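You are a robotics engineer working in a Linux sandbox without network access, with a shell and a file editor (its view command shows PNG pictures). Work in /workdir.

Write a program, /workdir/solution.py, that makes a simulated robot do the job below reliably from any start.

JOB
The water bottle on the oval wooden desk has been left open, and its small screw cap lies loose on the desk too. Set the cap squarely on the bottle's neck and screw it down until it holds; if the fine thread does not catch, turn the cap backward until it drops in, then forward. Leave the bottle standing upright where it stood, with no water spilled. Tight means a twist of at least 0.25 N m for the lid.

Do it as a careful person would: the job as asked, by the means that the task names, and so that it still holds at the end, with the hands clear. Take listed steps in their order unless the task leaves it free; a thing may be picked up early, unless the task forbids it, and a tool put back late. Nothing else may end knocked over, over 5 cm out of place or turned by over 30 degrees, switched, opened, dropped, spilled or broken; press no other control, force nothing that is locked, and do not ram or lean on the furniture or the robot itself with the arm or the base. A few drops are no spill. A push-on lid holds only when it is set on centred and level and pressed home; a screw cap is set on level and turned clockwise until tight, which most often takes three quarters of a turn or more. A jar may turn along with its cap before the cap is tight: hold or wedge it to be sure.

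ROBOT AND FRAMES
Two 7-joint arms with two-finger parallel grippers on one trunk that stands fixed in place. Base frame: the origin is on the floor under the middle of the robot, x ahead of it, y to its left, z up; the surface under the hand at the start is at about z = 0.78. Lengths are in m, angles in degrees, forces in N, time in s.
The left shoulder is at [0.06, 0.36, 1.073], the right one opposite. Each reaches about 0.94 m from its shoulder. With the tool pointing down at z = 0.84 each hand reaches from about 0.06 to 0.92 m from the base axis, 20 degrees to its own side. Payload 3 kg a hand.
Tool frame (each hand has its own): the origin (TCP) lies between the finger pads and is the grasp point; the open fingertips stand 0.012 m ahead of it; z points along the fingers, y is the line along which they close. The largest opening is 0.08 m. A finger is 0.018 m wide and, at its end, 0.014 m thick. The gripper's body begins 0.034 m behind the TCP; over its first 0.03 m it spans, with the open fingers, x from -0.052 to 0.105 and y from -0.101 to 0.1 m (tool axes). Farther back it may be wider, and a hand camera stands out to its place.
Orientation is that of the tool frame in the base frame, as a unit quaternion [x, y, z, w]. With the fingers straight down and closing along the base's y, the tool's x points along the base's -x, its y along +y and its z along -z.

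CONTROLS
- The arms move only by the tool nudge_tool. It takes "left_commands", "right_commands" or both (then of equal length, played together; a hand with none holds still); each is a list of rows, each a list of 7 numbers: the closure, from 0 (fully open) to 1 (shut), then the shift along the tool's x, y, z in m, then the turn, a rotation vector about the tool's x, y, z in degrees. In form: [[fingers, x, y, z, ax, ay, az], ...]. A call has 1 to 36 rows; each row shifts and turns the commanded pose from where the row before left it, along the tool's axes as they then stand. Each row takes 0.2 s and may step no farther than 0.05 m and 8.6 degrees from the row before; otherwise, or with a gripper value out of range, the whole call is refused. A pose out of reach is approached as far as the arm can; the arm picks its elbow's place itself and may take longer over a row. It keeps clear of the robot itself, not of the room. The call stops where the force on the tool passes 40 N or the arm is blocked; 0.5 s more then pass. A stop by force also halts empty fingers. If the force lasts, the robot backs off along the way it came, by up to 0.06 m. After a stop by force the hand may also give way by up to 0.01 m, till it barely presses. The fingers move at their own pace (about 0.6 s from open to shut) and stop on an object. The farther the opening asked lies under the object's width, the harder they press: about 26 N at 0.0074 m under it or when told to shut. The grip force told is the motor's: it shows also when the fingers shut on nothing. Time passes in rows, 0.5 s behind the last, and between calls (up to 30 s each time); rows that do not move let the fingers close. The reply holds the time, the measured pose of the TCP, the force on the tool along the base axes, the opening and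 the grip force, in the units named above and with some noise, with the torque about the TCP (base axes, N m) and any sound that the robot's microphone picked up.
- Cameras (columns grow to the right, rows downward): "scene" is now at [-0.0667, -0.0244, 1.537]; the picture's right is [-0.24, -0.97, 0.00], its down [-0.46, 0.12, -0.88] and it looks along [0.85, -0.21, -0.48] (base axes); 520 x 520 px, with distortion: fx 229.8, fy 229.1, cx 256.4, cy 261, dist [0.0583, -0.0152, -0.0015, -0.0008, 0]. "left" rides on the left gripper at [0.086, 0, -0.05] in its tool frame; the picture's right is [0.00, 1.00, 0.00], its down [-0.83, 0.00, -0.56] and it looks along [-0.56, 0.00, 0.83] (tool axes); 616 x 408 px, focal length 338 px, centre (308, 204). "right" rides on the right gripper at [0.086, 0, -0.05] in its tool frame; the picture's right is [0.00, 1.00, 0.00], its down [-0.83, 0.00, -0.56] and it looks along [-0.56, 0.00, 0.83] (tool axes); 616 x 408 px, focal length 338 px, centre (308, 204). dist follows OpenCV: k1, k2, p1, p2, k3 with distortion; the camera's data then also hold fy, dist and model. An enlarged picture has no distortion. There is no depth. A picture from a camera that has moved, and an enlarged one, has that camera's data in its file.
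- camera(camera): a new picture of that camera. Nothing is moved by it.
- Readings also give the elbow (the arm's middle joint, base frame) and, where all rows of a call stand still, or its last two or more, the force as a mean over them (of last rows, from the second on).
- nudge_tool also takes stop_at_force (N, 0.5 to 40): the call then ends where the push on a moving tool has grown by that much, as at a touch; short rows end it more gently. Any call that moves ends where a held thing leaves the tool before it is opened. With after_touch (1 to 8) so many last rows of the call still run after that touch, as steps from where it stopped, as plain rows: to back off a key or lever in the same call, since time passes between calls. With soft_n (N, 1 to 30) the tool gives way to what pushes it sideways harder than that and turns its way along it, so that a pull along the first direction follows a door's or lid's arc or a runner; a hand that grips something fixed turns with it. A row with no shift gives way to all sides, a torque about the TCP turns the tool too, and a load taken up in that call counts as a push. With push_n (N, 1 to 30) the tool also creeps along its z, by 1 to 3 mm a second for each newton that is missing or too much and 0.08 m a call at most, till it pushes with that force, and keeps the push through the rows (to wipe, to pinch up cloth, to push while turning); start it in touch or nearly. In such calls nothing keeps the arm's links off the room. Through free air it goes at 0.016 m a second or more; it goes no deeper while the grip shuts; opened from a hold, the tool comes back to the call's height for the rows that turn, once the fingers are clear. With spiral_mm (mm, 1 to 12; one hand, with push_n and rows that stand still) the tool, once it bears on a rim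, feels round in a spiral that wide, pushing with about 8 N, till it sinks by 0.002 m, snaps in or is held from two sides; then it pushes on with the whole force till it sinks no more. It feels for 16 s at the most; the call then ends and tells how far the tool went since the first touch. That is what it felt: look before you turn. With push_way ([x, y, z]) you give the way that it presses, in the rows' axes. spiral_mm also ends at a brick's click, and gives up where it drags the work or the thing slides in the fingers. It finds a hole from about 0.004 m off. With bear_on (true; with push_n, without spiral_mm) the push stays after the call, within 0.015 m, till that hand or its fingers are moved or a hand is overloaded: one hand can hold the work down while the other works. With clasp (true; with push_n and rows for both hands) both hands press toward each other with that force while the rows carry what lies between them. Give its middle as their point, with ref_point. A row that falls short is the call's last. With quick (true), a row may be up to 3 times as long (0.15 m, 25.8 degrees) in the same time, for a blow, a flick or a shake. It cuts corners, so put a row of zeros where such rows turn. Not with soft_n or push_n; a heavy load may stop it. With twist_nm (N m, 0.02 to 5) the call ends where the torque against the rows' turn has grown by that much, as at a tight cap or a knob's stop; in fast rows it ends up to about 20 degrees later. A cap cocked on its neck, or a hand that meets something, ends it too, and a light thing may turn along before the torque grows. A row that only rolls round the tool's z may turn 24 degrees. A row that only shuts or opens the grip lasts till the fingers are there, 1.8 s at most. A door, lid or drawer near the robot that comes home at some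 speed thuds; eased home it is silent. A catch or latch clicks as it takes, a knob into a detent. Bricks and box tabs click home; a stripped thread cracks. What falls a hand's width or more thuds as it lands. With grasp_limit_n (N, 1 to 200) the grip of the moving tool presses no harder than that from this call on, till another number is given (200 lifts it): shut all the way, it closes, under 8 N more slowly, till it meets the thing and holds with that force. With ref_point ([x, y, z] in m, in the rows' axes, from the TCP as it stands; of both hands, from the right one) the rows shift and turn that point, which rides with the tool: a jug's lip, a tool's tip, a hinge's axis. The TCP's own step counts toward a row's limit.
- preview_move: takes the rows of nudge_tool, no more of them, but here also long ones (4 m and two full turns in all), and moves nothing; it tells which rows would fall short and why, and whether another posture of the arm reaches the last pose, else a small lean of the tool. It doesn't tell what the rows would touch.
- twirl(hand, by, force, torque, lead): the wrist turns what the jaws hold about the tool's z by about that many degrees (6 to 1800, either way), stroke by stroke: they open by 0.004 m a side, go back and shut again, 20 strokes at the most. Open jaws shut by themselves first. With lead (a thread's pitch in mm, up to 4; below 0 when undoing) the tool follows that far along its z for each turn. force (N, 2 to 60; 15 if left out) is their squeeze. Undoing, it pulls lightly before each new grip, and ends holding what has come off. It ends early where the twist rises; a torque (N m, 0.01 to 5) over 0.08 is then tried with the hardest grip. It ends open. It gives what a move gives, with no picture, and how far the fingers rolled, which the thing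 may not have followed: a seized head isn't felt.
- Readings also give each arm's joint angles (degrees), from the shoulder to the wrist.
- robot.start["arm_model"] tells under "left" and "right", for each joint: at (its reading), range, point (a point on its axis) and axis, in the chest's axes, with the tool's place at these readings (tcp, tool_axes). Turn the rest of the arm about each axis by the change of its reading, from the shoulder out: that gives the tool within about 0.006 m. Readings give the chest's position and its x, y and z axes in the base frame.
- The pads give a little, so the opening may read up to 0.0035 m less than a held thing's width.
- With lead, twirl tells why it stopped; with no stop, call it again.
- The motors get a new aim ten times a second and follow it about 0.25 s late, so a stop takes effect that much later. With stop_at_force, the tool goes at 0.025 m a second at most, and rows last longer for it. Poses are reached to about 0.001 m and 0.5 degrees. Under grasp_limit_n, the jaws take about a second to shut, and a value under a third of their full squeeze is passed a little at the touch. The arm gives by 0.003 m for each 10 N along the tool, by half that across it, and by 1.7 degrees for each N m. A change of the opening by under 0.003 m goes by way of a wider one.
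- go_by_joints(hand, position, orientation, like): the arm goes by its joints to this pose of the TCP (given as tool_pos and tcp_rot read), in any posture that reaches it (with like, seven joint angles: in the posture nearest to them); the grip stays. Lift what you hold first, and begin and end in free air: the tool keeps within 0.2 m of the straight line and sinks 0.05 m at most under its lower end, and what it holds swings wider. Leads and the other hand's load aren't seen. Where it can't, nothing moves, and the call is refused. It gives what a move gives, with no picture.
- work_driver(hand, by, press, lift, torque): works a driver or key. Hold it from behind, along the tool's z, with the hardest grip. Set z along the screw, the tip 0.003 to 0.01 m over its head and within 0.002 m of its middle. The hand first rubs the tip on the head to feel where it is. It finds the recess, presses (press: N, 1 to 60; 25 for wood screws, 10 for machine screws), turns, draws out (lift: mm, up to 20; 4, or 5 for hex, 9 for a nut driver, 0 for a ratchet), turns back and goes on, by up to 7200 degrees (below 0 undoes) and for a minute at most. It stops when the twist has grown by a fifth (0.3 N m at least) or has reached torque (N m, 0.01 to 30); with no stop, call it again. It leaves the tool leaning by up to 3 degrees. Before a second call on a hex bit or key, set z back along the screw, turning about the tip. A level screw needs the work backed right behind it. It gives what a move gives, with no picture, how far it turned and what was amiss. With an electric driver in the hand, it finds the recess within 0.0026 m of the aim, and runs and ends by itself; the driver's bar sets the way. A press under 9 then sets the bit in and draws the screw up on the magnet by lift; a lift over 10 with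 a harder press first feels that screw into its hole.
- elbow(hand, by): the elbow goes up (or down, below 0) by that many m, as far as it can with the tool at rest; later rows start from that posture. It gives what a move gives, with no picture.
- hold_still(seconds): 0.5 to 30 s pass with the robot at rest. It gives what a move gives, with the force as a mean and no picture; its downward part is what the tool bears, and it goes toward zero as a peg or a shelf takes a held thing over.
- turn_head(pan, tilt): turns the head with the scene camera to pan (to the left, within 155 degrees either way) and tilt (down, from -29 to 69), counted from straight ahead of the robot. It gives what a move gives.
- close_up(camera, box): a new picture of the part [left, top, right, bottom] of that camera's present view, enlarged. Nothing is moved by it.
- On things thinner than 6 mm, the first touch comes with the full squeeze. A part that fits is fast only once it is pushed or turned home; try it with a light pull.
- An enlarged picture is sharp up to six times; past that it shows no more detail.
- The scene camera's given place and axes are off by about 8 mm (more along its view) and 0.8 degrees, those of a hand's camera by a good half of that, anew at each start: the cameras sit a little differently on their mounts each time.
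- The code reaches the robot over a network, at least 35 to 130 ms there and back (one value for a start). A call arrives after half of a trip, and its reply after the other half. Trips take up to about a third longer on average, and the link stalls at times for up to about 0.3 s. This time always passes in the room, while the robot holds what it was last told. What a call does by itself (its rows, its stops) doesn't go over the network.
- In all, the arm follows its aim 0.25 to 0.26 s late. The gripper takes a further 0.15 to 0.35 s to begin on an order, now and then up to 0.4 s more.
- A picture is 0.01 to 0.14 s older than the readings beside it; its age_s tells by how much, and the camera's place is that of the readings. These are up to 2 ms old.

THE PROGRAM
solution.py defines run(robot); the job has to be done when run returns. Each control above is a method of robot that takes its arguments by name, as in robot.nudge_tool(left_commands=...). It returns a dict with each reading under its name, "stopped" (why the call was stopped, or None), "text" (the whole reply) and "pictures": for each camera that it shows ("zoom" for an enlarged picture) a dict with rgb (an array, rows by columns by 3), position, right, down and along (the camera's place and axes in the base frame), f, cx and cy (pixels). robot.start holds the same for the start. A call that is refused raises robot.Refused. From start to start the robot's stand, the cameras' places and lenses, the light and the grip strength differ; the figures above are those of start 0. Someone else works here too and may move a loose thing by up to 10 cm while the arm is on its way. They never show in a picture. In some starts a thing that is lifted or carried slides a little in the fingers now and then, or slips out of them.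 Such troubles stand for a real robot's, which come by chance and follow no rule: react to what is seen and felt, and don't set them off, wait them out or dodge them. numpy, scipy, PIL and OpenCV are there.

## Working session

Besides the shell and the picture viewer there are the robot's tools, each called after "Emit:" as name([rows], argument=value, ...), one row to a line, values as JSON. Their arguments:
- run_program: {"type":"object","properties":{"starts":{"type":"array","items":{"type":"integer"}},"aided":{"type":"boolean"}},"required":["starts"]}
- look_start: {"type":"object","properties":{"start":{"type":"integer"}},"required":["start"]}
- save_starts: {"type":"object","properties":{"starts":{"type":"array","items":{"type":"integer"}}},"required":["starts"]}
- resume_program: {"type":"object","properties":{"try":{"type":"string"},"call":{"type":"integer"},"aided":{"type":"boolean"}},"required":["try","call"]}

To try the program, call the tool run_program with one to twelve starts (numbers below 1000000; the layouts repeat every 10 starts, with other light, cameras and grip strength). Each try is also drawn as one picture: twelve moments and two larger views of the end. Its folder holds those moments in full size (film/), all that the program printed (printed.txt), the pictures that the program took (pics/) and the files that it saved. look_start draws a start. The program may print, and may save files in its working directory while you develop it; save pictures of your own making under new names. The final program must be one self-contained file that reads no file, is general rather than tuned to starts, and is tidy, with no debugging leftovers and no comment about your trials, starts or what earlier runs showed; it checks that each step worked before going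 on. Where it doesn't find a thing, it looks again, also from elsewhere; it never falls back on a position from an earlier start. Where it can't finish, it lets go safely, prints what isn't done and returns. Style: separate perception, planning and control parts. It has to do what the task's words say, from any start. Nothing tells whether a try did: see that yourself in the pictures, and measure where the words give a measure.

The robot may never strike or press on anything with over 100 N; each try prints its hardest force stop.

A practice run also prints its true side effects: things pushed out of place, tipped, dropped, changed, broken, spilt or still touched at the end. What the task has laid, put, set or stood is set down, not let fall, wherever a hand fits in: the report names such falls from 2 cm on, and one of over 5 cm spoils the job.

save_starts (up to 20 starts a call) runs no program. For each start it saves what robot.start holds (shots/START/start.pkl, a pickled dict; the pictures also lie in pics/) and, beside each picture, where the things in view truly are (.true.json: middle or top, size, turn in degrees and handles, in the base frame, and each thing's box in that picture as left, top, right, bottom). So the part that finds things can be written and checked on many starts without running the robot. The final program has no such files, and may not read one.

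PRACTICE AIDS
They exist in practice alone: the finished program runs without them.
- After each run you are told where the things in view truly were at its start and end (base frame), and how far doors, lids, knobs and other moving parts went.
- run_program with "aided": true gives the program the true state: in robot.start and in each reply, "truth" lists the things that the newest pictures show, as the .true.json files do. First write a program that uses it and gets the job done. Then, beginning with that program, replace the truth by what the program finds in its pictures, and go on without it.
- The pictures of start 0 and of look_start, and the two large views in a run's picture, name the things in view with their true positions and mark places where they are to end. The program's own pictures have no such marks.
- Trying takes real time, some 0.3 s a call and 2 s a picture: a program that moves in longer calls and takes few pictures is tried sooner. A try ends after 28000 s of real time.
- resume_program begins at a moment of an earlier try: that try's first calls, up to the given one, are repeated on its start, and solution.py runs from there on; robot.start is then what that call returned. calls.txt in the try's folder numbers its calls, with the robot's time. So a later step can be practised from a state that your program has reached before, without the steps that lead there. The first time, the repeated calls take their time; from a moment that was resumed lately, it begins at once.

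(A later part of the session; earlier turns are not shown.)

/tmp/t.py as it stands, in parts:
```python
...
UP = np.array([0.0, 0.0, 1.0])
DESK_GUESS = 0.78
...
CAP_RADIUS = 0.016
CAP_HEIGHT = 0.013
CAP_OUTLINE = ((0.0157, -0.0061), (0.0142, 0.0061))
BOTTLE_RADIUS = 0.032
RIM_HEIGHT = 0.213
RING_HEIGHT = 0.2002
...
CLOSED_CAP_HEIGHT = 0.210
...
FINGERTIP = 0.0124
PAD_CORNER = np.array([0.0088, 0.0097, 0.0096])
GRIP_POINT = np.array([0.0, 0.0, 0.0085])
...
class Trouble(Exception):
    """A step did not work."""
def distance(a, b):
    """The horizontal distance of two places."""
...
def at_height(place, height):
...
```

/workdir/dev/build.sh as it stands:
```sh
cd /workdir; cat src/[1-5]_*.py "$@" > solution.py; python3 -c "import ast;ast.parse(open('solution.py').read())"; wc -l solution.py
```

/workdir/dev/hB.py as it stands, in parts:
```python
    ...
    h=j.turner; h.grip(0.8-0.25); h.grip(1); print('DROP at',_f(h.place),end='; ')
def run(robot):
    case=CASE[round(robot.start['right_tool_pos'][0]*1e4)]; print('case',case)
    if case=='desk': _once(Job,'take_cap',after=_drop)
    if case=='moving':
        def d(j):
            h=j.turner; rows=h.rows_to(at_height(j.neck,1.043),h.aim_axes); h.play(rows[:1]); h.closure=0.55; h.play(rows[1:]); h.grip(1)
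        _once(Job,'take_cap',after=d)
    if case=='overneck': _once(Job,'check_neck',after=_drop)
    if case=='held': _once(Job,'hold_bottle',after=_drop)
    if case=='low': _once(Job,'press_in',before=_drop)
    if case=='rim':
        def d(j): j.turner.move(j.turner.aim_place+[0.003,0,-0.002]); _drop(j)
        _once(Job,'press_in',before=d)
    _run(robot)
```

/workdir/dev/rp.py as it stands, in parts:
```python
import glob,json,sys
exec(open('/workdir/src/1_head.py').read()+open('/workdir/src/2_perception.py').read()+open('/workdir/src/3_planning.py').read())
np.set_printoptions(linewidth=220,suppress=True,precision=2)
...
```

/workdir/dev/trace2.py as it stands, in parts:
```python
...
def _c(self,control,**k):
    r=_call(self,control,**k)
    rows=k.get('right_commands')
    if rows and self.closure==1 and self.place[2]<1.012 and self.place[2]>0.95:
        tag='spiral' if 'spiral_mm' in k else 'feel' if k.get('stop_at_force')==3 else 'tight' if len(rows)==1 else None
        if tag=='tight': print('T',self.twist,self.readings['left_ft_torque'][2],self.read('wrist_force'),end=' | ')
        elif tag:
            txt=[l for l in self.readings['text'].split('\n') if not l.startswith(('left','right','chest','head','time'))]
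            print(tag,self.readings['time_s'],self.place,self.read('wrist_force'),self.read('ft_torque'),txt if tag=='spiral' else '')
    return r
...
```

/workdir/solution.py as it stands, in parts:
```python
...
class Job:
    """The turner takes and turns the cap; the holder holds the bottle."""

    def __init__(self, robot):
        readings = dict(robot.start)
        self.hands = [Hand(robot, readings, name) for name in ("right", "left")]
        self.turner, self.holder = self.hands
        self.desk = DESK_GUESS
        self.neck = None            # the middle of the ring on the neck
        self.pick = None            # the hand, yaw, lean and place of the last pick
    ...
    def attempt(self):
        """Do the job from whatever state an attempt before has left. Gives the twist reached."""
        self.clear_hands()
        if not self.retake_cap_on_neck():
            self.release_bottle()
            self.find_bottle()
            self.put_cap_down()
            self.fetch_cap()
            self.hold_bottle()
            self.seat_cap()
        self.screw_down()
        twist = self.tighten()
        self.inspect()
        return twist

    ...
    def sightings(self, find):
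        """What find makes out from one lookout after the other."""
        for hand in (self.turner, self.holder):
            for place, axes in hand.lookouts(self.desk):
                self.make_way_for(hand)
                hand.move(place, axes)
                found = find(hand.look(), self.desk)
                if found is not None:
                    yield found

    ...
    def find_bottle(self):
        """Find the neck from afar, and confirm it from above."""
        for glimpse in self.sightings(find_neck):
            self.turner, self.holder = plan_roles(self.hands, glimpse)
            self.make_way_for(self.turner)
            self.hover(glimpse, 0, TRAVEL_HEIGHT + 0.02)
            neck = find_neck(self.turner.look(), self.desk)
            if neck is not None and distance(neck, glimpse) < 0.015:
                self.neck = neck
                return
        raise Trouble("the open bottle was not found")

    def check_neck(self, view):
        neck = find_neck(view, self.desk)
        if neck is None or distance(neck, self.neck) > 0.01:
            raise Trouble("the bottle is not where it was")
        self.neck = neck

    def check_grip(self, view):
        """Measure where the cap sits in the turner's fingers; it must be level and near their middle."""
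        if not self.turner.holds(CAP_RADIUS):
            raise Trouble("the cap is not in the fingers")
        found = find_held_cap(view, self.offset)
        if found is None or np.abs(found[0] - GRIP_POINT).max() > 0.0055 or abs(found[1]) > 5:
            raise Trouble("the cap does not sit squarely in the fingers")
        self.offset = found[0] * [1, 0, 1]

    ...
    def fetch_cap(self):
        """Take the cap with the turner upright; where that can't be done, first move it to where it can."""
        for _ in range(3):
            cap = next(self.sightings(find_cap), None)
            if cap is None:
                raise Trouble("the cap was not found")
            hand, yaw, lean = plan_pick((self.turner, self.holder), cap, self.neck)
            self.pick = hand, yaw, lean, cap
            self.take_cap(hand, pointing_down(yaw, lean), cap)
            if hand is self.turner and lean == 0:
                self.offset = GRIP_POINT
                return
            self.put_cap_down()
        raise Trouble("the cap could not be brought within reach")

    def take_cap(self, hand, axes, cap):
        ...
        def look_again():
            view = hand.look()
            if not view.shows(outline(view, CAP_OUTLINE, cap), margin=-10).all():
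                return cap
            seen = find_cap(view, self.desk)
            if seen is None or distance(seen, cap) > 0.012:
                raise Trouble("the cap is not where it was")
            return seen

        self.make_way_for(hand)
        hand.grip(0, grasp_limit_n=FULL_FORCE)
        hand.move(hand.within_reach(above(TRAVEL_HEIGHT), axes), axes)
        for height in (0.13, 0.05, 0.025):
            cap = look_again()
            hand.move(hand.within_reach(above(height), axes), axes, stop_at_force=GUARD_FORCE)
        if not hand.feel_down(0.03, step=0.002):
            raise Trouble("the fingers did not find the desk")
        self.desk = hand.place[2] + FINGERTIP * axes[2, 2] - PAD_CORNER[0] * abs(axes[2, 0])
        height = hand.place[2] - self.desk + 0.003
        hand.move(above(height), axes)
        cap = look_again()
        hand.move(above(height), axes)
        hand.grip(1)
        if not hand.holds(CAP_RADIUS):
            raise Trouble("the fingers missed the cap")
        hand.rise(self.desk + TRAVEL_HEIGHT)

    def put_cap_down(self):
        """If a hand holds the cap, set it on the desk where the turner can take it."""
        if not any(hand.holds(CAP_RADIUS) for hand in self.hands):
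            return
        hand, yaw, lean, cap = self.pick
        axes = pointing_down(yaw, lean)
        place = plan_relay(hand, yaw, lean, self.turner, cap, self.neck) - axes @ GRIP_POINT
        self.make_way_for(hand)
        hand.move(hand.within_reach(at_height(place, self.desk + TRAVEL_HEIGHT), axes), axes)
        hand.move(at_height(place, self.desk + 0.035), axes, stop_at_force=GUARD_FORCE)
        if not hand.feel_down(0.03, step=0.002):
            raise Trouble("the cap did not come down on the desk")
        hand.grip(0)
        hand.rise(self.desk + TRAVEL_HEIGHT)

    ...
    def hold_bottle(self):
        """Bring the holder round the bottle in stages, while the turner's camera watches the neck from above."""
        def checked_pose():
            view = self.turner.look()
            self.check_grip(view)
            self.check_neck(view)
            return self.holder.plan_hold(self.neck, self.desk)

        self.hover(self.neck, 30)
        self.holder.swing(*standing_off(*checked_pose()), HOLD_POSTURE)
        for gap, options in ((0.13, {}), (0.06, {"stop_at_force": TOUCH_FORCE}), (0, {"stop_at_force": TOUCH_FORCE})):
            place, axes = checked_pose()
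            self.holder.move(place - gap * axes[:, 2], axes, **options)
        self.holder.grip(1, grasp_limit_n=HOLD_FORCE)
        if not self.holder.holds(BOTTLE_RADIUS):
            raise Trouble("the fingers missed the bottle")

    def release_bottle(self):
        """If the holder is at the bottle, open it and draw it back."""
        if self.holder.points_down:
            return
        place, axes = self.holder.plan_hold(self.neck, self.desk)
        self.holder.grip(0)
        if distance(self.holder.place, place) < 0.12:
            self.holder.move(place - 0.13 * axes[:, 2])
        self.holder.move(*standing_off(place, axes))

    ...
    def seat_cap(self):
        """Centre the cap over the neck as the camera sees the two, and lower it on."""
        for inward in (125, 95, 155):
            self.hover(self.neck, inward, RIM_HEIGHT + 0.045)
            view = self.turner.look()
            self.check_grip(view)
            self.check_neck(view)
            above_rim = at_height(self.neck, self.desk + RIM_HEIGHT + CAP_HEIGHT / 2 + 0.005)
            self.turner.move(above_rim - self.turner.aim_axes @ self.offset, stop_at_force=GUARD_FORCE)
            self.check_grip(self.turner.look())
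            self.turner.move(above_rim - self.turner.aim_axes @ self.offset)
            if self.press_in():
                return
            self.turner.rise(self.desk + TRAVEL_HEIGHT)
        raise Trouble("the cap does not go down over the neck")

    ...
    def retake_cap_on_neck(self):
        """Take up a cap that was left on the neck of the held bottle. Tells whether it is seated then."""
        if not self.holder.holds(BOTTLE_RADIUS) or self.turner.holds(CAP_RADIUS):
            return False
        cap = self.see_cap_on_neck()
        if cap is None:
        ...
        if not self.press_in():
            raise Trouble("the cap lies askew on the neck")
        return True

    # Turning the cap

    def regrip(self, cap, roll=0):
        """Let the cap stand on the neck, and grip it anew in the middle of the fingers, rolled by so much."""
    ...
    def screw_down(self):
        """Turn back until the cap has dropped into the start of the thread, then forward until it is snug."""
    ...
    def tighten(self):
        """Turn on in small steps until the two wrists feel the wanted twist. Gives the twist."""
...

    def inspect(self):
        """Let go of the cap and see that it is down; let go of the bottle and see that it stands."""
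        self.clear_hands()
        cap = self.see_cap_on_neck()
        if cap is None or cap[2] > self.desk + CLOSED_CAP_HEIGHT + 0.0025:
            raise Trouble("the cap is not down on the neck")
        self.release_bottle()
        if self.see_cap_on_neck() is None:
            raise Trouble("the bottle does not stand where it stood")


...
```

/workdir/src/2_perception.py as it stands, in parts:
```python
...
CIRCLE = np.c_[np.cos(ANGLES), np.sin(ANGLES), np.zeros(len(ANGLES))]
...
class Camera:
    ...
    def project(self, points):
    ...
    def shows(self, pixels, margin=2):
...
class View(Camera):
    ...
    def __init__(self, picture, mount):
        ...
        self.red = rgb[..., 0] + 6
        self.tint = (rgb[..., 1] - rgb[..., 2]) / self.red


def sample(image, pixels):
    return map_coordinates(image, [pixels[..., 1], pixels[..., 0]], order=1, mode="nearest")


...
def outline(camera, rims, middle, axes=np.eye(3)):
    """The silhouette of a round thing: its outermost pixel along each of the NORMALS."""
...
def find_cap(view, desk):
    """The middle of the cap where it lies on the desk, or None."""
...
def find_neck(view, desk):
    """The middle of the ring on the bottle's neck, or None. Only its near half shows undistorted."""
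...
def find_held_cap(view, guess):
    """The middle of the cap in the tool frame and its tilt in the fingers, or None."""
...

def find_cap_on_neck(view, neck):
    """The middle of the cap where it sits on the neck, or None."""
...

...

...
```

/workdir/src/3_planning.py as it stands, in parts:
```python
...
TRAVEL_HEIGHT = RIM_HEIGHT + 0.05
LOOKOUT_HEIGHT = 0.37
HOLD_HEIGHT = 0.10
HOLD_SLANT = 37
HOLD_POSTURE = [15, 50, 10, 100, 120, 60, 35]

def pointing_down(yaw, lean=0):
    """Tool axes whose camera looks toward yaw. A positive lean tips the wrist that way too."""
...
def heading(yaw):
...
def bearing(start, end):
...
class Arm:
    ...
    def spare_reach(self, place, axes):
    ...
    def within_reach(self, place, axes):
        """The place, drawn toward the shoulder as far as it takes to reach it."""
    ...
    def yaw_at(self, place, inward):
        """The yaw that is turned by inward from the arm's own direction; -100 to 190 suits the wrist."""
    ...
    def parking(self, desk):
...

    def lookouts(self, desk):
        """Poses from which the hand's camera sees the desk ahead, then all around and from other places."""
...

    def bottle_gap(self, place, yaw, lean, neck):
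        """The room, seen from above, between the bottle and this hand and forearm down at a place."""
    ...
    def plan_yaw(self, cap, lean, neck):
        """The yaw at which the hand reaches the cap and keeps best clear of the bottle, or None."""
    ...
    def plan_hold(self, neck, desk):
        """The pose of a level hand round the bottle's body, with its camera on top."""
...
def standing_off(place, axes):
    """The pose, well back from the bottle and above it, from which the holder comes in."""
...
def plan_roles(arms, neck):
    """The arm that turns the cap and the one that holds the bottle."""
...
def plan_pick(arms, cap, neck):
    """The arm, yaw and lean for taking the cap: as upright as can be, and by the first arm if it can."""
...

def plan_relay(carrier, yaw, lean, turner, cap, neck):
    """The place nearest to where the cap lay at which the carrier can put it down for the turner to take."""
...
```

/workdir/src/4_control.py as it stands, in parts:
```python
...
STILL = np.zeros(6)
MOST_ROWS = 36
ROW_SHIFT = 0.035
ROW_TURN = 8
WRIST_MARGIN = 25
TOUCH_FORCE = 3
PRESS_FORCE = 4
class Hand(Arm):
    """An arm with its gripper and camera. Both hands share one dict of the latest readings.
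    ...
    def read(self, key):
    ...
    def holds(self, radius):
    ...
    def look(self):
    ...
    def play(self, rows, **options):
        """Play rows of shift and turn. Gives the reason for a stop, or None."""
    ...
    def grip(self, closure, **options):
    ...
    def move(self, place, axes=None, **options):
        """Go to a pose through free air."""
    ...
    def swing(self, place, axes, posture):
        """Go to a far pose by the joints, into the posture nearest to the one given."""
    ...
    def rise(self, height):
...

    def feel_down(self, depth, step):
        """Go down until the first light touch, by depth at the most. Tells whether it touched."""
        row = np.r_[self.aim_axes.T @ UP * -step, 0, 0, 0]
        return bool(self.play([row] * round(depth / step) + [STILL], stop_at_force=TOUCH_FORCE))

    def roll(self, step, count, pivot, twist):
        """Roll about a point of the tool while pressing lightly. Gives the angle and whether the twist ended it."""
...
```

```bash
cd /workdir && cp -r src src_old && python3 - <<'E'
import re
def sub(f,a,b):
    s=open(f).read(); assert s.count(a)==1,(f,a,s.count(a)); open(f,'w').write(s.replace(a,b))
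def cut(f,a,b,new):
    s=open(f).read(); i=s.index(a); j=len(s) if b is None else s.index(b,i); open(f,'w').write(s[:i]+new+s[j:])
P='src/2_perception.py'
cut(P,'def find_cap_on_neck',None,'''def is_upside_down(view, cap):
    """Whether the cap on the desk shows its hollow, which is darker than its rim."""
    top = cap + CAP_HEIGHT / 2 * UP
    inside, rim = (np.median(view.around(view.red, top, share * CAP_RADIUS)) for share in (0.5, 0.9))
    return inside < 0.88 * rim


def is_capped(view, neck):
    """Whether the cap covers the bottle's mouth."""
    top = neck + (CLOSED_CAP_HEIGHT + CAP_HEIGHT / 2 - RING_HEIGHT) * UP
    inside, outside = (view.around(view.tint, top, share * CAP_RADIUS) for share in (0.5, 1.5))
    return np.percentile(inside, 25) - np.median(outside) > 0.08


''')
sub(P,'''        self.tint = (rgb[..., 1] - rgb[..., 2]) / self.red
''','''        self.tint = (rgb[..., 1] - rgb[..., 2]) / self.red

    def around(self, image, middle, radius):
        """The values of an image of this view along a level circle."""
        return sample(image, self.project(middle + radius * CIRCLE))
''')
L='src/3_planning.py'
sub(L,'''    def lookouts(self, desk):''','''    def handover(self, desk, gap):
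        """The pose, drawn back by gap, in which this hand meets the other head-on with their fingers crossed."""
        ahead, top = np.array([0, -self.side, 0]), np.array([self.side, 0, 1]) / np.sqrt(2)
        meeting = np.array([0.64, 0, desk + HANDOVER_HEIGHT])
        return meeting - (GRIP_POINT[2] + gap) * ahead, np.c_[top, np.cross(ahead, top), ahead]

    def lookouts(self, desk):''')
sub(L,'HOLD_HEIGHT = 0.10\n','HANDOVER_HEIGHT = 0.43\nHOLD_HEIGHT = 0.10\n')
sub(L,'HOLD_POSTURE = [','LEVEL_POSTURE = [')
cut(L,'def plan_relay',None,'''def plan_relay(carrier, turner, cap, lean, neck):
    """The place, nearest to where the cap lay, and the yaw for putting it down where the turner can take it."""
    places = [at_height(neck + radius * heading(way), cap[2])
              for radius in (0.15, 0.18) for way in range(0, 360, 10)]
    for place in sorted(places, key=lambda place: distance(place, cap)):
        yaw = carrier.plan_yaw(place, lean, neck)
        margins = turner.spare_reach(place, pointing_down(0)), turner.bottle_gap(place, bearing(place, neck), 0, neck)
        if yaw is not None and min(margins) > 0.02:
            return place, yaw
    raise Trouble("there is no place to put the cap down")


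''')
C='src/4_control.py'
cut(C,'    def feel_down','    def roll(self, step','''    def park(self, desk):
        place, axes = self.parking(desk)
        if not self.points_down:
            self.swing(place, axes, self.first_posture)
        elif np.linalg.norm(self.place - place) > 0.02:
            self.move(place, axes)

    def feel(self, rise, force=TOUCH_FORCE):
        """Go up by rise at the most, or down, in short steps. Tells whether so much force ended it."""
        row = np.r_[self.aim_axes.T @ UP * rise / FEELING_ROWS, 0, 0, 0]
        return bool(self.play([row] * FEELING_ROWS + [STILL], stop_at_force=force))

''')
sub(C,'MOST_ROWS = 36\n','MOST_ROWS = 36\nFEELING_ROWS = 16\n')
E
cat > src/5_job.py <<'E'
# ---------------------------------------------------------------- the job

ATTEMPTS = 8
GUARD_FORCE = 5
PULL_FORCE = 10
HOLD_FORCE = 15
FIRM_HOLD_FORCE = 28
FULL_FORCE = 200
LOOSE_CLOSURE = 0.45
SEATED_DEPTH = 0.003
THREAD_START_TWIST = 0.08
SNUG_TWIST = 0.15
WANTED_TWIST = 0.38
LEAST_TWIST = 0.28


class Job:
    """The turner takes and turns the cap; the holder holds the bottle."""

    def __init__(self, robot):
        readings = dict(robot.start)
        self.hands = [Hand(robot, readings, name) for name in ("right", "left")]
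        self.turner, self.holder = self.hands
        self.desk = DESK_GUESS
        self.neck = None            # the middle of the ring on the neck
        self.pick = None            # where the cap was last taken from the desk, and the hand's lean there
        self.offset = GRIP_POINT    # the middle of the cap in the turner's frame

    def attempt(self):
        """Do the job from whatever state an attempt before has left. Gives the twist reached."""
        self.clear_hands()
        if self.pick and not self.carrier() and self.sees_cap_on_neck():
            self.hold_bottle()
            self.retake_cap()
        else:
            self.release_bottle()
            self.find_bottle()
            self.put_cap_down()
            self.fetch_cap()
            self.hold_bottle()
            self.seat_cap()
        self.screw_down()
        twist = self.tighten()
        self.inspect()
        return twist

    def other(self, hand):
        return self.holder if hand is self.turner else self.turner

    def carrier(self):
        """The hand that holds the cap, or None."""
        return next((hand for hand in self.hands if hand.holds(CAP_RADIUS)), None)

    def clear_hands(self):
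        """Bring the hands up, but for one beside the bottle. They keep the cap, unless the thread holds it."""
        for hand in self.hands:
            if hand.closure and not hand.holds(CAP_RADIUS) and not hand.holds(BOTTLE_RADIUS):
                hand.grip(0)
            if hand.points_down:
                if hand.closure and hand.feel(0.016, PULL_FORCE):
                    hand.grip(0)
                hand.rise(self.desk + TRAVEL_HEIGHT)
            elif hand.place[2] > self.desk + TRAVEL_HEIGHT:
                hand.move(hand.aim_place - 0.12 * hand.aim_axes[:, 2])
                hand.park(self.desk)

    # Looking

    def sightings(self, find):
        """What find makes out from one lookout after the other."""
        for hand in (self.turner, self.holder):
            for place, axes in hand.lookouts(self.desk):
                self.other(hand).park(self.desk)
                hand.move(place, axes)
                found = find(hand.look(), self.desk)
                if found is not None:
                    yield found

    def hover(self, neck, inward, height=TRAVEL_HEIGHT):
        if self.holder.points_down:
            self.holder.park(self.desk)
        axes = pointing_down(self.turner.yaw_at(neck, inward))
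        self.turner.move(self.turner.within_reach(at_height(neck, self.desk + height), axes), axes)

    def find_bottle(self):
        """Find the neck from afar, and confirm it from above."""
        for glimpse in self.sightings(find_neck):
            self.turner, self.holder = plan_roles(self.hands, glimpse)
            self.hover(glimpse, 0, TRAVEL_HEIGHT + 0.02)
            neck = find_neck(self.turner.look(), self.desk)
            if neck is not None and distance(neck, glimpse) < 0.015:
                self.neck = neck
                return
        raise Trouble("the open bottle was not found")

    def check_neck(self, view):
        neck = find_neck(view, self.desk)
        if neck is None or distance(neck, self.neck) > 0.01:
            raise Trouble("the bottle is not where it was")
        self.neck = neck

    def check_grip(self, view):
        """Measure where the cap sits in the turner's fingers; it must be level and near their middle."""
        if not self.turner.holds(CAP_RADIUS):
            raise Trouble("the cap is not in the fingers")
        found = find_held_cap(view, self.offset)
        if found is None or np.abs(found[0] - GRIP_POINT).max() > 0.0055 or abs(found[1]) > 5:
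            raise Trouble("the cap does not sit squarely in the fingers")
        self.offset = found[0] * [1, 0, 1]

    def sees_cap_on_neck(self):
        for inward in (60, 0):
            self.hover(self.neck, inward)
            if is_capped(self.turner.look(), self.neck):
                return True
        return False

    def held_cap(self):
        return self.turner.place + self.turner.axes @ self.offset

    # Fetching the cap

    def fetch_cap(self):
        """Take the cap with the turner upright; where that can't be done, first lay it so that it can."""
        for _ in range(4):
            cap = next(self.sightings(find_cap), None)
            if cap is None:
                raise Trouble("the cap was not found")
            hand, yaw, lean = plan_pick((self.turner, self.holder), cap, self.neck)
            self.pick = cap, lean
            upside_down = self.take_cap(hand, pointing_down(yaw, lean), cap)
            if lean == 0 and upside_down:
                self.turn_cap_over(hand)
            elif lean == 0 and hand is self.turner:
                self.offset = GRIP_POINT
                return
            self.put_cap_down()
        raise Trouble("the cap could not be laid ready for turning")

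    def take_cap(self, hand, axes, cap):
        """Come down in stages, looking at each, grip just above the desk and lift. Tells if it lay upside down."""
        def above(height):
            return at_height(cap - axes @ GRIP_POINT, self.desk + height)

        def look_again():
            view = hand.look()
            if not view.shows(outline(view, CAP_OUTLINE, cap), margin=-10).all():
                return cap
            seen = find_cap(view, self.desk)
            if seen is None or distance(seen, cap) > 0.012:
                raise Trouble("the cap is not where it was")
            hollows.append(is_upside_down(view, seen))
            return seen

        hollows = []
        self.other(hand).park(self.desk)
        hand.grip(0, grasp_limit_n=FULL_FORCE)
        hand.move(hand.within_reach(above(TRAVEL_HEIGHT), axes), axes)
        for height in (0.13, 0.05, 0.025):
            cap = look_again()
            hand.move(hand.within_reach(above(height), axes), axes, stop_at_force=GUARD_FORCE)
        self.feel_desk(hand)
        height = hand.place[2] - self.desk + 0.003
        hand.move(above(height), axes)
        cap = look_again()
        hand.move(above(height), axes)
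        hand.grip(1)
        if not hand.holds(CAP_RADIUS):
            raise Trouble("the fingers missed the cap")
        hand.rise(self.desk + TRAVEL_HEIGHT)
        return 2 * sum(hollows) > len(hollows)

    def feel_desk(self, hand):
        """Touch the desk with the fingertips, and so learn its height."""
        touched = hand.feel(-0.032)
        desk = hand.place[2] + FINGERTIP * hand.axes[2, 2] - PAD_CORNER[0] * abs(hand.axes[2, 0])
        if not touched or desk > self.desk + 0.009:
            raise Trouble("the fingers did not find the desk")
        self.desk = desk

    def turn_cap_over(self, giver):
        """Pass the cap to the other hand, which so gets it from the other side."""
        taker = self.other(giver)
        taker.grip(0, grasp_limit_n=FULL_FORCE)
        giver.park(self.desk)
        for hand in (giver, taker):
            hand.swing(*hand.handover(self.desk, 0.12), LEVEL_POSTURE)
        for hand in (giver, taker):
            hand.move(*hand.handover(self.desk, 0), stop_at_force=GUARD_FORCE)
        taker.grip(1)
        if taker.holds(CAP_RADIUS):
            giver.grip(0)
        self.clear_hands()

    def put_cap_down(self):
        """If a hand holds the cap, set it on the desk where the turner can take it."""
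        hand = self.carrier()
        if hand is None:
            return
        cap, lean = self.pick
        cap, yaw = plan_relay(hand, self.turner, cap, lean, self.neck)
        axes = pointing_down(yaw, lean)
        place = cap - axes @ GRIP_POINT
        self.other(hand).park(self.desk)
        hand.move(hand.within_reach(at_height(place, self.desk + TRAVEL_HEIGHT), axes), axes)
        hand.move(at_height(place, self.desk + 0.035), axes, stop_at_force=GUARD_FORCE)
        if not hand.feel(-0.032):
            raise Trouble("the cap did not come down on the desk")
        hand.grip(0)
        hand.rise(self.desk + TRAVEL_HEIGHT)

    # Holding the bottle

    def hold_bottle(self):
        """Bring the holder round the bottle in stages, while the turner's camera watches the neck from above."""
        def checked_pose():
            view = self.turner.look()
            if self.turner.closure:
                self.check_grip(view)
                self.check_neck(view)
            elif not is_capped(view, self.neck):
                raise Trouble("the bottle is not where it was")
            return self.holder.plan_hold(self.neck, self.desk)

        if self.holder.holds(BOTTLE_RADIUS):
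            return
        self.hover(self.neck, 30)
        if self.holder.points_down:
            self.holder.swing(*standing_off(*checked_pose()), LEVEL_POSTURE)
        for gap, options in ((0.13, {}), (0.06, {"stop_at_force": TOUCH_FORCE}), (0, {"stop_at_force": TOUCH_FORCE})):
            place, axes = checked_pose()
            self.holder.move(place - gap * axes[:, 2], axes, **options)
        self.holder.grip(1, grasp_limit_n=HOLD_FORCE)
        if not self.holder.holds(BOTTLE_RADIUS):
            raise Trouble("the fingers missed the bottle")

    def release_bottle(self):
        """If the holder is at the bottle, open it and draw it back."""
        if self.holder.points_down:
            return
        place, axes = self.holder.plan_hold(self.neck, self.desk)
        self.holder.grip(0)
        if distance(self.holder.place, place) < 0.12:
            self.holder.move(place - 0.13 * axes[:, 2])
        self.holder.move(*standing_off(place, axes))

    # Setting the cap on

    def seat_cap(self):
        """Centre the cap over the neck as the camera sees the two, and lower it on."""
        for inward in (125, 95, 155):
            self.hover(self.neck, inward, RIM_HEIGHT + 0.045)
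            view = self.turner.look()
            self.check_grip(view)
            self.check_neck(view)
            above_rim = at_height(self.neck, self.desk + RIM_HEIGHT + CAP_HEIGHT / 2 + 0.005)
            self.turner.move(above_rim - self.turner.aim_axes @ self.offset, stop_at_force=GUARD_FORCE)
            self.check_grip(self.turner.look())
            self.turner.move(above_rim - self.turner.aim_axes @ self.offset)
            if self.press_in():
                return
            self.turner.rise(self.desk + TRAVEL_HEIGHT)
        raise Trouble("the cap does not go down over the neck")

    def retake_cap(self):
        """Take hold of a cap that lies on the neck, and press it in."""
        cap = at_height(self.neck, self.desk + RIM_HEIGHT + 0.001)
        self.hover(self.neck, 125)
        self.turner.move(cap - self.turner.aim_axes @ GRIP_POINT, stop_at_force=GUARD_FORCE)
        self.regrip(cap)
        self.check_grip(self.turner.look())
        if not self.press_in():
            raise Trouble("the cap lies askew on the neck")

    def press_in(self):
        """Lower the cap and press lightly; if it bears on the rim, feel round. Tells whether it is seated."""
        self.turner.feel(-0.016)
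        for options in ({"push_n": PRESS_FORCE}, {"push_n": 6, "spiral_mm": 4}):
            self.turner.play([STILL] * 5, **options)
            self.check_grip(self.turner.look())
            cap = self.held_cap()
            depth = self.desk + RIM_HEIGHT - (cap[2] - CAP_HEIGHT / 2)
            if depth > SEATED_DEPTH and distance(cap, self.neck) < 0.012:
                return True
        return False

E
python3 - <<'E'
s=open('/workdir/src_old/5_job.py').read()
t=s[s.index('    # Turning the cap'):]
i=t.index('    def inspect'); j=t.index('def run(robot)')
t=t[:i]+'''    def inspect(self):
        """Let go of the cap and of the bottle, and see that the bottle stands in its place with the cap on."""
        self.turner.grip(0)
        self.turner.rise(self.desk + TRAVEL_HEIGHT)
        self.release_bottle()
        if not self.sees_cap_on_neck():
            raise Trouble("the capped bottle does not stand where it stood")


'''+t[j:]
open('/workdir/src/5_job.py','a').write(t)
E
cat > dev/trace.py <<'E'


# dev tracing
def _wrap(cls,name,show):
    f=getattr(cls,name)
    def g(self,*a,**k):
        r=f(self,*a,**k); show(self,r,a,k); return r
    setattr(cls,name,g)
_t=lambda j:round(j.turner.readings['time_s'])
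_f=lambda v:str(np.round(np.array(v)*1e3,1).tolist()).replace(' ','')
_last=[GRIP_POINT]
def _g(j,r,a,k):
    if np.abs(j.offset-_last[0]).max()>0.0016: print('SLID',_t(j),_f(j.offset),end='; ')
    _last[0]=j.offset
_wrap(Job,'check_grip',_g)
_wrap(Job,'take_cap',lambda j,r,a,k:print('pick',_t(j),a[0].name[0],np.round(a[2][:2],2),'FLIPPED' if r else '',end='; '))
_wrap(Job,'press_in',lambda j,r,a,k:print('in',_t(j),_f(j.held_cap()[2]),end='; '))
_wrap(Job,'turn_cap',lambda j,r,a,k:print('turn',round(r[0]),'' if r[1] else 'free',end='; '))
_wrap(Job,'tighten',lambda j,r,a,k:print('z',_f(j.held_cap()[2]),end='; '))
_wrap(Job,'sees_cap_on_neck',lambda j,r,a,k:print('see',r,end='; '))
_wrap(Hand,'feel',lambda h,r,a,k:a[0]>0 and print('pull',r,end='; '))
def _p(h,r,a,k):
    if 'spiral_mm' in k: print('spiral',bool(r),end='; ')
    elif r and 'torque' not in r and 'changed by' not in r: print('STOP',r[:90],end='; ')
_wrap(Hand,'play',_p)
E
cat > dev/harness.py <<'E'


# dev harness
_run=run
class _Proxy:
    def __init__(s,robot,start): s._r=robot; s.start=start
    def __getattr__(s,n): return getattr(s._r,n)
def _move_cap(j,dest):
    global plan_relay
    cap=next(j.sightings(find_cap)); dest=at_height(dest,cap[2])
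    best=None
    for lean in (0,10,-10,20,-18,30):
        for h in j.hands:
            y0,y1=h.plan_yaw(cap,lean,j.neck),h.plan_yaw(dest,lean,j.neck)
            if best is None and y0 is not None and y1 is not None: best=h,y0,y1,lean
    h,y0,y1,lean=best
    j.pick=cap,lean; j.take_cap(h,pointing_down(y0,lean),cap)
    old=plan_relay; plan_relay=lambda *a:(dest,y1); j.put_cap_down(); plan_relay=old
def _flip(j):
    cap=next(j.sightings(find_cap)); h,yaw,lean=plan_pick((j.turner,j.holder),cap,j.neck)
    j.pick=cap,lean; j.take_cap(h,pointing_down(yaw,lean),cap); j.turn_cap_over(h); print('carrier',j.carrier() and j.carrier().name,end='; '); j.put_cap_down()
def _handover(robot,j):
    for h in j.hands: h.park(j.desk)
    print('\n== real run at',j.turner.readings['time_s'])
    _run(_Proxy(robot,dict(j.turner.readings)))
E
cat > dev/hC.py <<'E'
def run(robot):
    j=Job(robot); j.find_bottle(); _flip(j); _handover(robot,j)
E
sh dev/build.sh dev/trace.py dev/harness.py dev/hC.py
```

```text
968 solution.py
```

Emit:
run_program(starts=[0,1])

```text
start 0: the program ran to its end; ended at 312 s after 137 calls; force stops 0; side effects: none; picture: runs/023_start0/film.png
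truly, at the start (base frame, m): water bottle middle [0.71, -0.05, 0.886], turned 0.0 degrees
truly, at the end (base frame, m): water bottle middle [0.711, -0.049, 0.886], turned 5.0 degrees; lid middle [0.711, -0.049, 0.99], turned -77.0 degrees; desk drawer middle [0.695, -0.191, 0.661], slid to 0.0 (shut 0.0, open 0.3)
truly, parts that move: desk drawer slides from 0 (shut) to 300 (open) mm: 0 at the start, 0 to 0 on the way, 0 at the end; laptop lid turns from 0 (shut) to 125 (open) degrees: -0 at the start, -0 to -0 on the way, -0 at the end
pick 38 r [0.68 0.1 ] ; carrier left; 
== real run at 99.8
pick 138 r [0.68 0.1 ] FLIPPED; pick 233 r [0.68 0.1 ] ; spiral True; in 272 993.2; turn 3 ; turn 253 ; z 989.6; see True; Done: the cap is screwed down with 0.39 N m, and the bottle stands in its place.

start 1: the program crashed; ended at 88 s after 35 calls; force stops 0; side effects: none; picture: runs/023_start1/film.png
truly, at the start (base frame, m): water bottle middle [0.76, -0.1, 0.886], turned 0.0 degrees; lid middle [0.73, 0.05, 0.786], turned 0.0 degrees
truly, at the end (base frame, m): water bottle middle [0.76, -0.1, 0.886], turned 0.0 degrees; lid middle [0.711, 0.044, 0.786], turned 135.0 degrees; desk drawer middle [0.745, -0.241, 0.661], slid to 0.0 (shut 0.0, open 0.3)
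truly, parts that move: desk drawer slides from 0 (shut) to 300 (open) mm: 0 at the start, 0 to 0 on the way, 0 at the end
pick 38 r [0.73 0.05] ; carrier left; STOP stopped in row 6 (left hand): the held thing left the tool; the commanded pose is now the ; Traceback (most recent call last):
  File "<frozen runpy>", line 203, in _run_module_as_main
  File "<frozen runpy>", line 88, in _run_code
  File "solution.py", line 968, in run
    j=Job(robot); j.find_bottle(); _flip(j); _handover(robot,j)
                                   ~~~~~^^^
  File "solution.py", line 962, in _flip
    j.pick=cap,lean; j.take_cap(h,pointing_down(yaw,lean),cap); j.turn_cap_over(h); print('carrier',j.carrier() and j.carrier().name,end='; '); j.put_cap_down()
                                                                                                                                                ~~~~~~~~~~~~~~^^
  File "solution.py", line 757, in put_cap_down
    hand.move(at_height(place, self.desk + 0.035), axes, stop_at_force=GUARD_FORCE)
    ~~~~~~~~~^^^^^^^^^^^^^^^^^^^^^^^^^^^^^^^^^^^^^^^^^^^^^^^^^^^^^^^^^^^^^^^^^^^^^^
  File "solution.py", line 513, in move
    raise Trouble(f"the {self.name} hand was stopped ({stopped})")
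<run_path>.Trouble: the left hand was stopped (stopped in row 6 (left hand): the held thing left the tool; the commanded pose is now the measured one)
```

View /workdir/runs/023_start0/film.png

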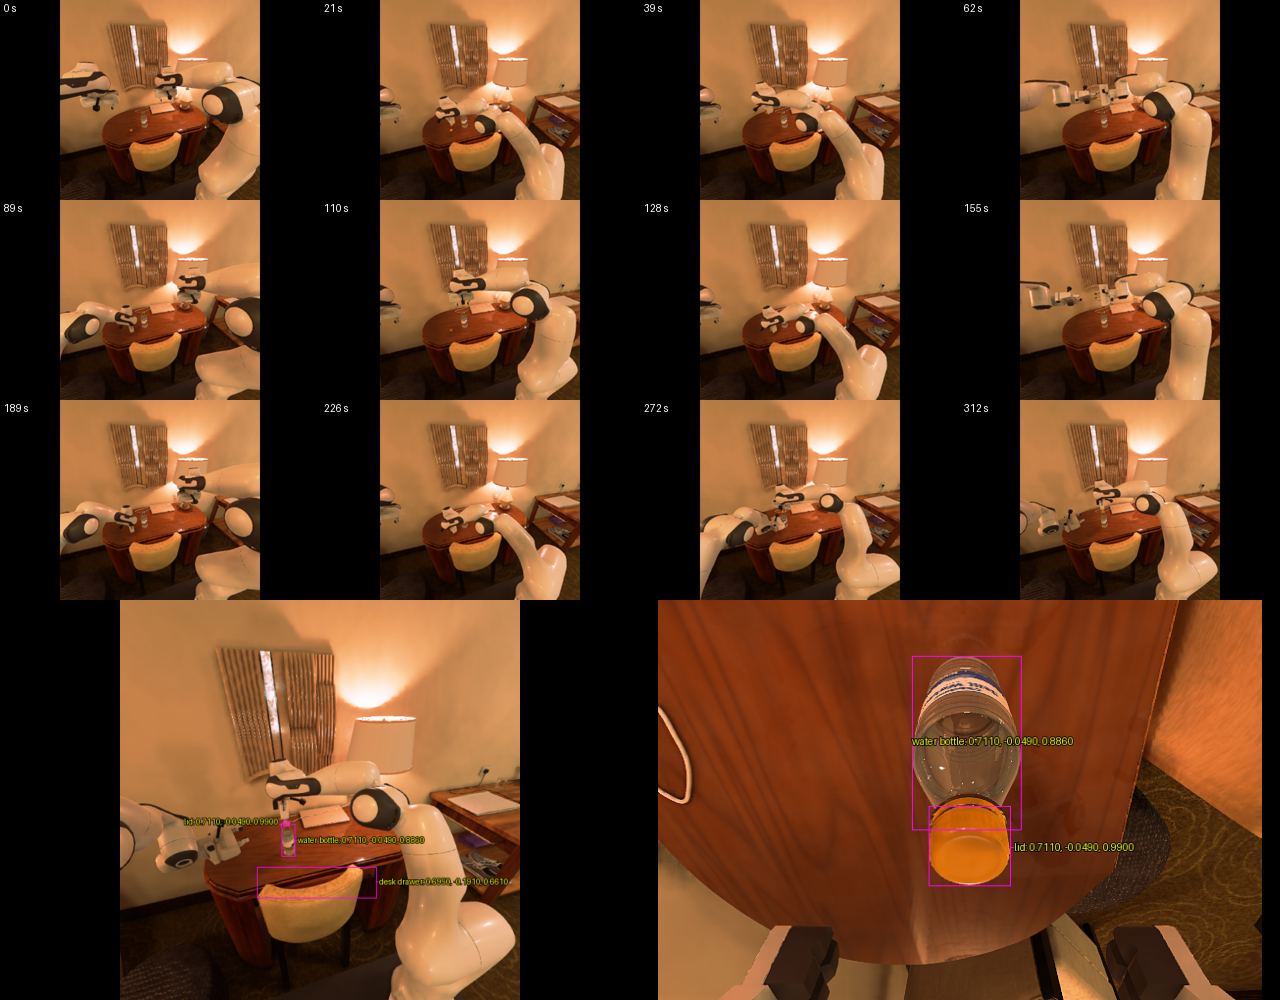

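```bash
cd /workdir && wc -l src/*; tail -18 runs/023_start1/calls.txt | cut -c1-220
```

```text
   50 src/1_head.py
  232 src/2_perception.py
  131 src/3_planning.py
  138 src/4_control.py
  365 src/5_job.py
  916 total
18 32.2 s camera
19 33.8 s nudge_tool
20 35.7 s nudge_tool
21 38.3 s nudge_tool
22 39.3 s nudge_tool
23 43.5 s nudge_tool
24 46.6 s go_by_joints
25 49.9 s go_by_joints
26 55.7 s nudge_tool
27 61.5 s nudge_tool
28 63.5 s nudge_tool
29 65.8 s nudge_tool
30 67.5 s nudge_tool
31 70.6 s go_by_joints
32 72.4 s nudge_tool
33 76.6 s go_by_joints
34 80.2 s nudge_tool
35 87.7 s nudge_tool
```

```bash
cd /workdir && cat runs/021_start1/printed.txt | cut -c1-900; sed -n 20,52p runs/021_start1/calls.txt | tr '\n' ';'; echo; cat runs/021_start11/printed.txt | cut -c1-600; ls runs/023_start1/film runs/023_start1/pics | tr '\n' ' '
```

```text
key 5855
pick 42 l 36; STOP stopped in row 8 (left hand): the held thing left the tool; the commanded pose is now the ; Traceback (most recent call last):
  File "<frozen runpy>", line 203, in _run_module_as_main
  File "<frozen runpy>", line 88, in _run_code
  File "solution.py", line 904, in run
    _move_cap(j,np.array(DEST.get(key,(0.8,0.1)),float)); _handover(robot,j)
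    ~~~~~~~~~^^^^^^^^^^^^^^^^^^^^^^^^^^^^^^^^^^^^^^^^^^^
  File "solution.py", line 894, in _move_cap
    old=plan_relay; plan_relay=lambda *a:dest; j.put_cap_down(); plan_relay=old
                                               ~~~~~~~~~~~~~~^^
  File "solution.py", line 690, in put_cap_down
    hand.move(at_height(place, self.desk + 0.035), axes, stop_at_force=GUARD)
    ~~~~~~~~~^^^^^^^^^^^^^^^^^^^^^^^^^^^^^^^^^^^^^^^^^^^^^^^^^^^^^^^^^^^^^^^^
  File "solution.py", line 497, in move
    raise Trouble(f"the {self.name} hand was stopped ({stopped})")
<run_path>.Trouble: the left hand was stopped (stopped in row 8 (left hand): the held thing left the tool; the commanded pose is now the measured one)
20 38.1 s nudge_tool;21 39.9 s nudge_tool;22 42.5 s nudge_tool;23 44.0 s nudge_tool;24 53.7 s nudge_tool;
key 5750
Traceback (most recent call last):
  File "solution.py", line 904, in run
    _move_cap(j,np.array(DEST.get(key,(0.8,0.1)),float)); _handover(robot,j)
    ~~~~~~~~~^^^^^^^^^^^^^^^^^^^^^^^^^^^^^^^^^^^^^^^^^^^
  File "solution.py", line 893, in _move_cap
    j.pick=h,yaw,lean,cap; j.take_cap(h,pointing_down(yaw,lean),cap)
                           ~~~~~~~~~~^^^^^^^^^^^^^^^^^^^^^^^^^^^^^^^
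  File "solution.py", line 857, in g
    r=f(self,*a,**k); show(self,r,a,k); return r
  File "solution.py", line 665, in take_cap
    cap = look_again(0.015)
  File "solution.py", line 658, in look_again
    raise Trouble("the cap is not where it was")
<run_path>.Trouble: the cap is not where it was
runs/023_start1/film: 00_0s.png 01_8s.png 02_15s.png 03_29s.png 04_36s.png 05_44s.png 06_50s.png 07_56s.png 08_62s.png 09_77s.png 10_88s.png 11_88s.png  runs/023_start1/pics: 000_left.json 000_left.png 000_right.json 000_right.png 000_scene.json 000_scene.png 003_right.json 003_right.png 006_right.json 006_right.png 008_right.json 008_right.png 012_right.json 012_right.png 015_right.json 015_right.png 017_right.json 017_right.png 022_right.json 022_right.png 
```

```bash
cd /workdir && cat > dev/hC.py <<'E'
def run(robot):
    j=Job(robot); j.find_bottle()
    try: _flip(j)
    except Trouble as t: print('harness',str(t)[:60]); j.clear_hands()
    _handover(robot,j)
E
sh dev/build.sh dev/trace.py dev/harness.py dev/hC.py
```

```text
971 solution.py
```

Emit:
run_program(starts=[1,2,3,5,6,8,29,40])

```text
start 1: the program ran to its end; ended at 862 s after 415 calls; force stops 0; side effects: water/cap on the floor; water/cap was dropped, not set down; picture: runs/024_start1/film.png
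truly, at the start (base frame, m): water bottle middle [0.76, -0.1, 0.886], turned 0.0 degrees; lid middle [0.73, 0.05, 0.786], turned 0.0 degrees
truly, at the end (base frame, m): water bottle middle [0.76, -0.1, 0.886], turned 0.0 degrees
truly, parts that move: desk drawer slides from 0 (shut) to 300 (open) mm: 0 at the start, 0 to 0 on the way, 0 at the end
pick 38 r [0.73 0.05] ; carrier left; 
== real run at 100.1
pick 137 r [0.71 0.05] FLIPPED; STOP stopped in row 8 (right hand): the held thing left the tool; the commanded pose is now the; Trouble: the right hand was stopped (stopped in row 8 (right hand): the held thing left the tool; the commanded pose is now the measured one).
see False; Trouble: the cap was not found.
see False; Trouble: the cap was not found.
see False; Trouble: the cap was not found.
see False; Trouble: the cap was not found.
see False; Trouble: the cap was not found.
see False; Trouble: the cap was not found.
see False; Trouble: the cap was not found.
Not done: the cap is not screwed tight on the bottle.

start 2: the program ran to its end; ended at 304 s after 136 calls; force stops 0; side effects: none; picture: runs/024_start2/film.png
truly, at the start (base frame, m): water bottle middle [0.71, -0.1, 0.886], turned 0.0 degrees; lid middle [0.68, 0.05, 0.786], turned 0.0 degrees
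truly, at the end (base frame, m): water bottle middle [0.711, -0.099, 0.886], turned 2.0 degrees; lid middle [0.711, -0.099, 0.99], turned -28.0 degrees; desk drawer middle [0.695, -0.241, 0.661], slid to 0.0 (shut 0.0, open 0.3)
truly, parts that move: desk drawer slides from 0 (shut) to 300 (open) mm: 0 at the start, 0 to 0 on the way, 0 at the end; laptop lid turns from 0 (shut) to 125 (open) degrees: -0 at the start, -0 to -0 on the way, -0 at the end
pick 38 r [0.68 0.05] ; carrier left; 
== real run at 100.0
pick 136 r [0.68 0.05] FLIPPED; pick 228 r [0.68 0.05] ; in 262 993.4; turn 3 ; turn 253 ; z 989.2; see True; Done: the cap is screwed down with 0.40 N m, and the bottle stands in its place.

start 3: the program ran to its end; ended at 316 s after 137 calls; force stops 0; side effects: none; picture: runs/024_start3/film.png
truly, at the start (base frame, m): water bottle middle [0.71, -0.05, 0.886], turned 0.0 degrees; lid middle [0.68, 0.1, 0.786], turned 0.0 degrees
truly, at the end (base frame, m): water bottle middle [0.71, -0.049, 0.886], turned 6.0 degrees; lid middle [0.71, -0.049, 0.99], turned -44.0 degrees; desk drawer middle [0.695, -0.191, 0.661], slid to 0.0 (shut 0.0, open 0.3)
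truly, parts that move: desk drawer slides from 0 (shut) to 300 (open) mm: 0 at the start, 0 to 0 on the way, 0 at the end; laptop lid turns from 0 (shut) to 125 (open) degrees: -0 at the start, -0 to -0 on the way, -0 at the end
pick 38 r [0.68 0.1 ] ; carrier left; 
== real run at 100.7
pick 139 r [0.68 0.1 ] FLIPPED; pick 233 r [0.68 0.1 ] ; spiral True; in 274 992.3; turn 4 ; turn 255 ; z 988.4; see True; Done: the cap is screwed down with 0.40 N m, and the bottle stands in its place.

start 5: the program ran to its end; ended at 320 s after 137 calls; force stops 0; side effects: none; picture: runs/024_start5/film.png
truly, at the start (base frame, m): water bottle middle [0.71, -0.1, 0.886], turned 0.0 degrees; lid middle [0.68, 0.05, 0.786], turned 0.0 degrees
truly, at the end (base frame, m): water bottle middle [0.71, -0.1, 0.886], turned 3.0 degrees; lid middle [0.71, -0.1, 0.99], turned -46.0 degrees; desk drawer middle [0.695, -0.241, 0.661], slid to 0.0 (shut 0.0, open 0.3)
truly, parts that move: desk drawer slides from 0 (shut) to 300 (open) mm: 0 at the start, 0 to 0 on the way, 0 at the end; laptop lid turns from 0 (shut) to 125 (open) degrees: -0 at the start, -0 to -0 on the way, -0 at the end
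pick 38 r [0.68 0.05] ; carrier left; 
== real run at 100.2
pick 137 r [0.69 0.05] FLIPPED; pick 230 r [0.68 0.05] ; spiral False; in 279 993.4; turn 7 ; turn 254 ; z 989.6; see True; Done: the cap is screwed down with 0.39 N m, and the bottle stands in its place.

start 6: the program ran to its end; ended at 312 s after 137 calls; force stops 0; side effects: none; picture: runs/024_start6/film.png
truly, at the start (base frame, m): water bottle middle [0.71, -0.05, 0.886], turned 0.0 degrees
truly, at the end (base frame, m): water bottle middle [0.71, -0.05, 0.886], turned 3.0 degrees; lid middle [0.71, -0.05, 0.99], turned -44.0 degrees; desk drawer middle [0.695, -0.191, 0.661], slid to 0.0 (shut 0.0, open 0.3)
truly, parts that move: desk drawer slides from 0 (shut) to 300 (open) mm: 0 at the start, 0 to 0 on the way, 0 at the end; laptop lid turns from 0 (shut) to 125 (open) degrees: -0 at the start, -0 to -0 on the way, -0 at the end
pick 38 r [0.68 0.1 ] ; carrier left; 
== real run at 100.5
pick 138 r [0.68 0.1 ] FLIPPED; pick 231 r [0.68 0.1 ] ; spiral True; in 270 993.3; turn 3 ; turn 254 ; z 988.4; see True; Done: the cap is screwed down with 0.40 N m, and the bottle stands in its place.

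start 8: the program ran to its end; ended at 303 s after 137 calls; force stops 0; side effects: none; picture: runs/024_start8/film.png
truly, at the start (base frame, m): water bottle middle [0.71, -0.1, 0.886], turned 0.0 degrees; lid middle [0.68, 0.05, 0.786], turned 0.0 degrees
truly, at the end (base frame, m): water bottle middle [0.709, -0.1, 0.886], turned 3.0 degrees; lid middle [0.709, -0.101, 0.99], turned -66.0 degrees; desk drawer middle [0.695, -0.241, 0.661], slid to 0.0 (shut 0.0, open 0.3)
truly, parts that move: desk drawer slides from 0 (shut) to 300 (open) mm: 0 at the start, 0 to 0 on the way, 0 at the end; laptop lid turns from 0 (shut) to 125 (open) degrees: -0 at the start, -0 to -0 on the way, -0 at the end
pick 46 r [0.68 0.05] ; carrier left; STOP stopped in row 15 (left hand): the held thing left the tool; the commanded pose is now the; harness the left hand was stopped (stopped in row 15 (left hand): th

== real run at 93.0
pick 134 r [0.64 0.12] FLIPPED; pick 227 r [0.65 0.07] ; in 262 993.1; turn 4 ; turn 254 ; z 988.8; see True; Done: the cap is screwed down with 0.43 N m, and the bottle stands in its place.

start 29: the program ran to its end; ended at 303 s after 138 calls; force stops 0; side effects: none; picture: runs/024_start29/film.png
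truly, at the start (base frame, m): water bottle middle [0.71, -0.05, 0.886], turned 0.0 degrees; lid middle [0.68, 0.1, 0.786], turned 0.0 degrees
truly, at the end (base frame, m): water bottle middle [0.709, -0.05, 0.886], turned 5.0 degrees; lid middle [0.709, -0.05, 0.99], turned -44.0 degrees; desk drawer middle [0.695, -0.191, 0.661], slid to 0.0 (shut 0.0, open 0.3)
truly, parts that move: desk drawer slides from 0 (shut) to 300 (open) mm: 0 at the start, 0 to 0 on the way, 0 at the end; laptop lid turns from 0 (shut) to 125 (open) degrees: -0 at the start, -0 to -0 on the way, -0 at the end
pick 38 r [0.68 0.1 ] ; carrier left; 
== real run at 99.2
pick 134 r [0.69 0.1 ] FLIPPED; pick 225 r [0.68 0.1 ] ; spiral True; in 262 993.3; turn 3 ; turn 253 ; z 988.6; see True; Done: the cap is screwed down with 0.46 N m, and the bottle stands in its place.

start 40: the program ran to its end; ended at 400 s after 212 calls; force stops 0; side effects: none; picture: runs/024_start40/film.png
truly, at the start (base frame, m): water bottle middle [0.71, -0.05, 0.886], turned 0.0 degrees
truly, at the end (base frame, m): water bottle middle [0.71, -0.05, 0.886], turned 0.0 degrees; lid middle [0.757, -0.042, 0.796], turned -165.0 degrees
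truly, parts that move: desk drawer slides from 0 (shut) to 300 (open) mm: 0 at the start, 0 to 0 on the way, 0 at the end
pick 37 r [0.68 0.1 ] ; carrier left; STOP stopped in row 14 (left hand): the held thing left the tool; the commanded pose is now the; harness the left hand was stopped (stopped in row 14 (left hand): th

== real run at 83.1
Trouble: no hand can get at the cap.
Trouble: no hand can get at the cap.
Trouble: no hand can get at the cap.
Trouble: no hand can get at the cap.
Trouble: no hand can get at the cap.
Trouble: no hand can get at the cap.
Trouble: no hand can get at the cap.
Trouble: no hand can get at the cap.
Not done: the cap is not screwed tight on the bottle.
```

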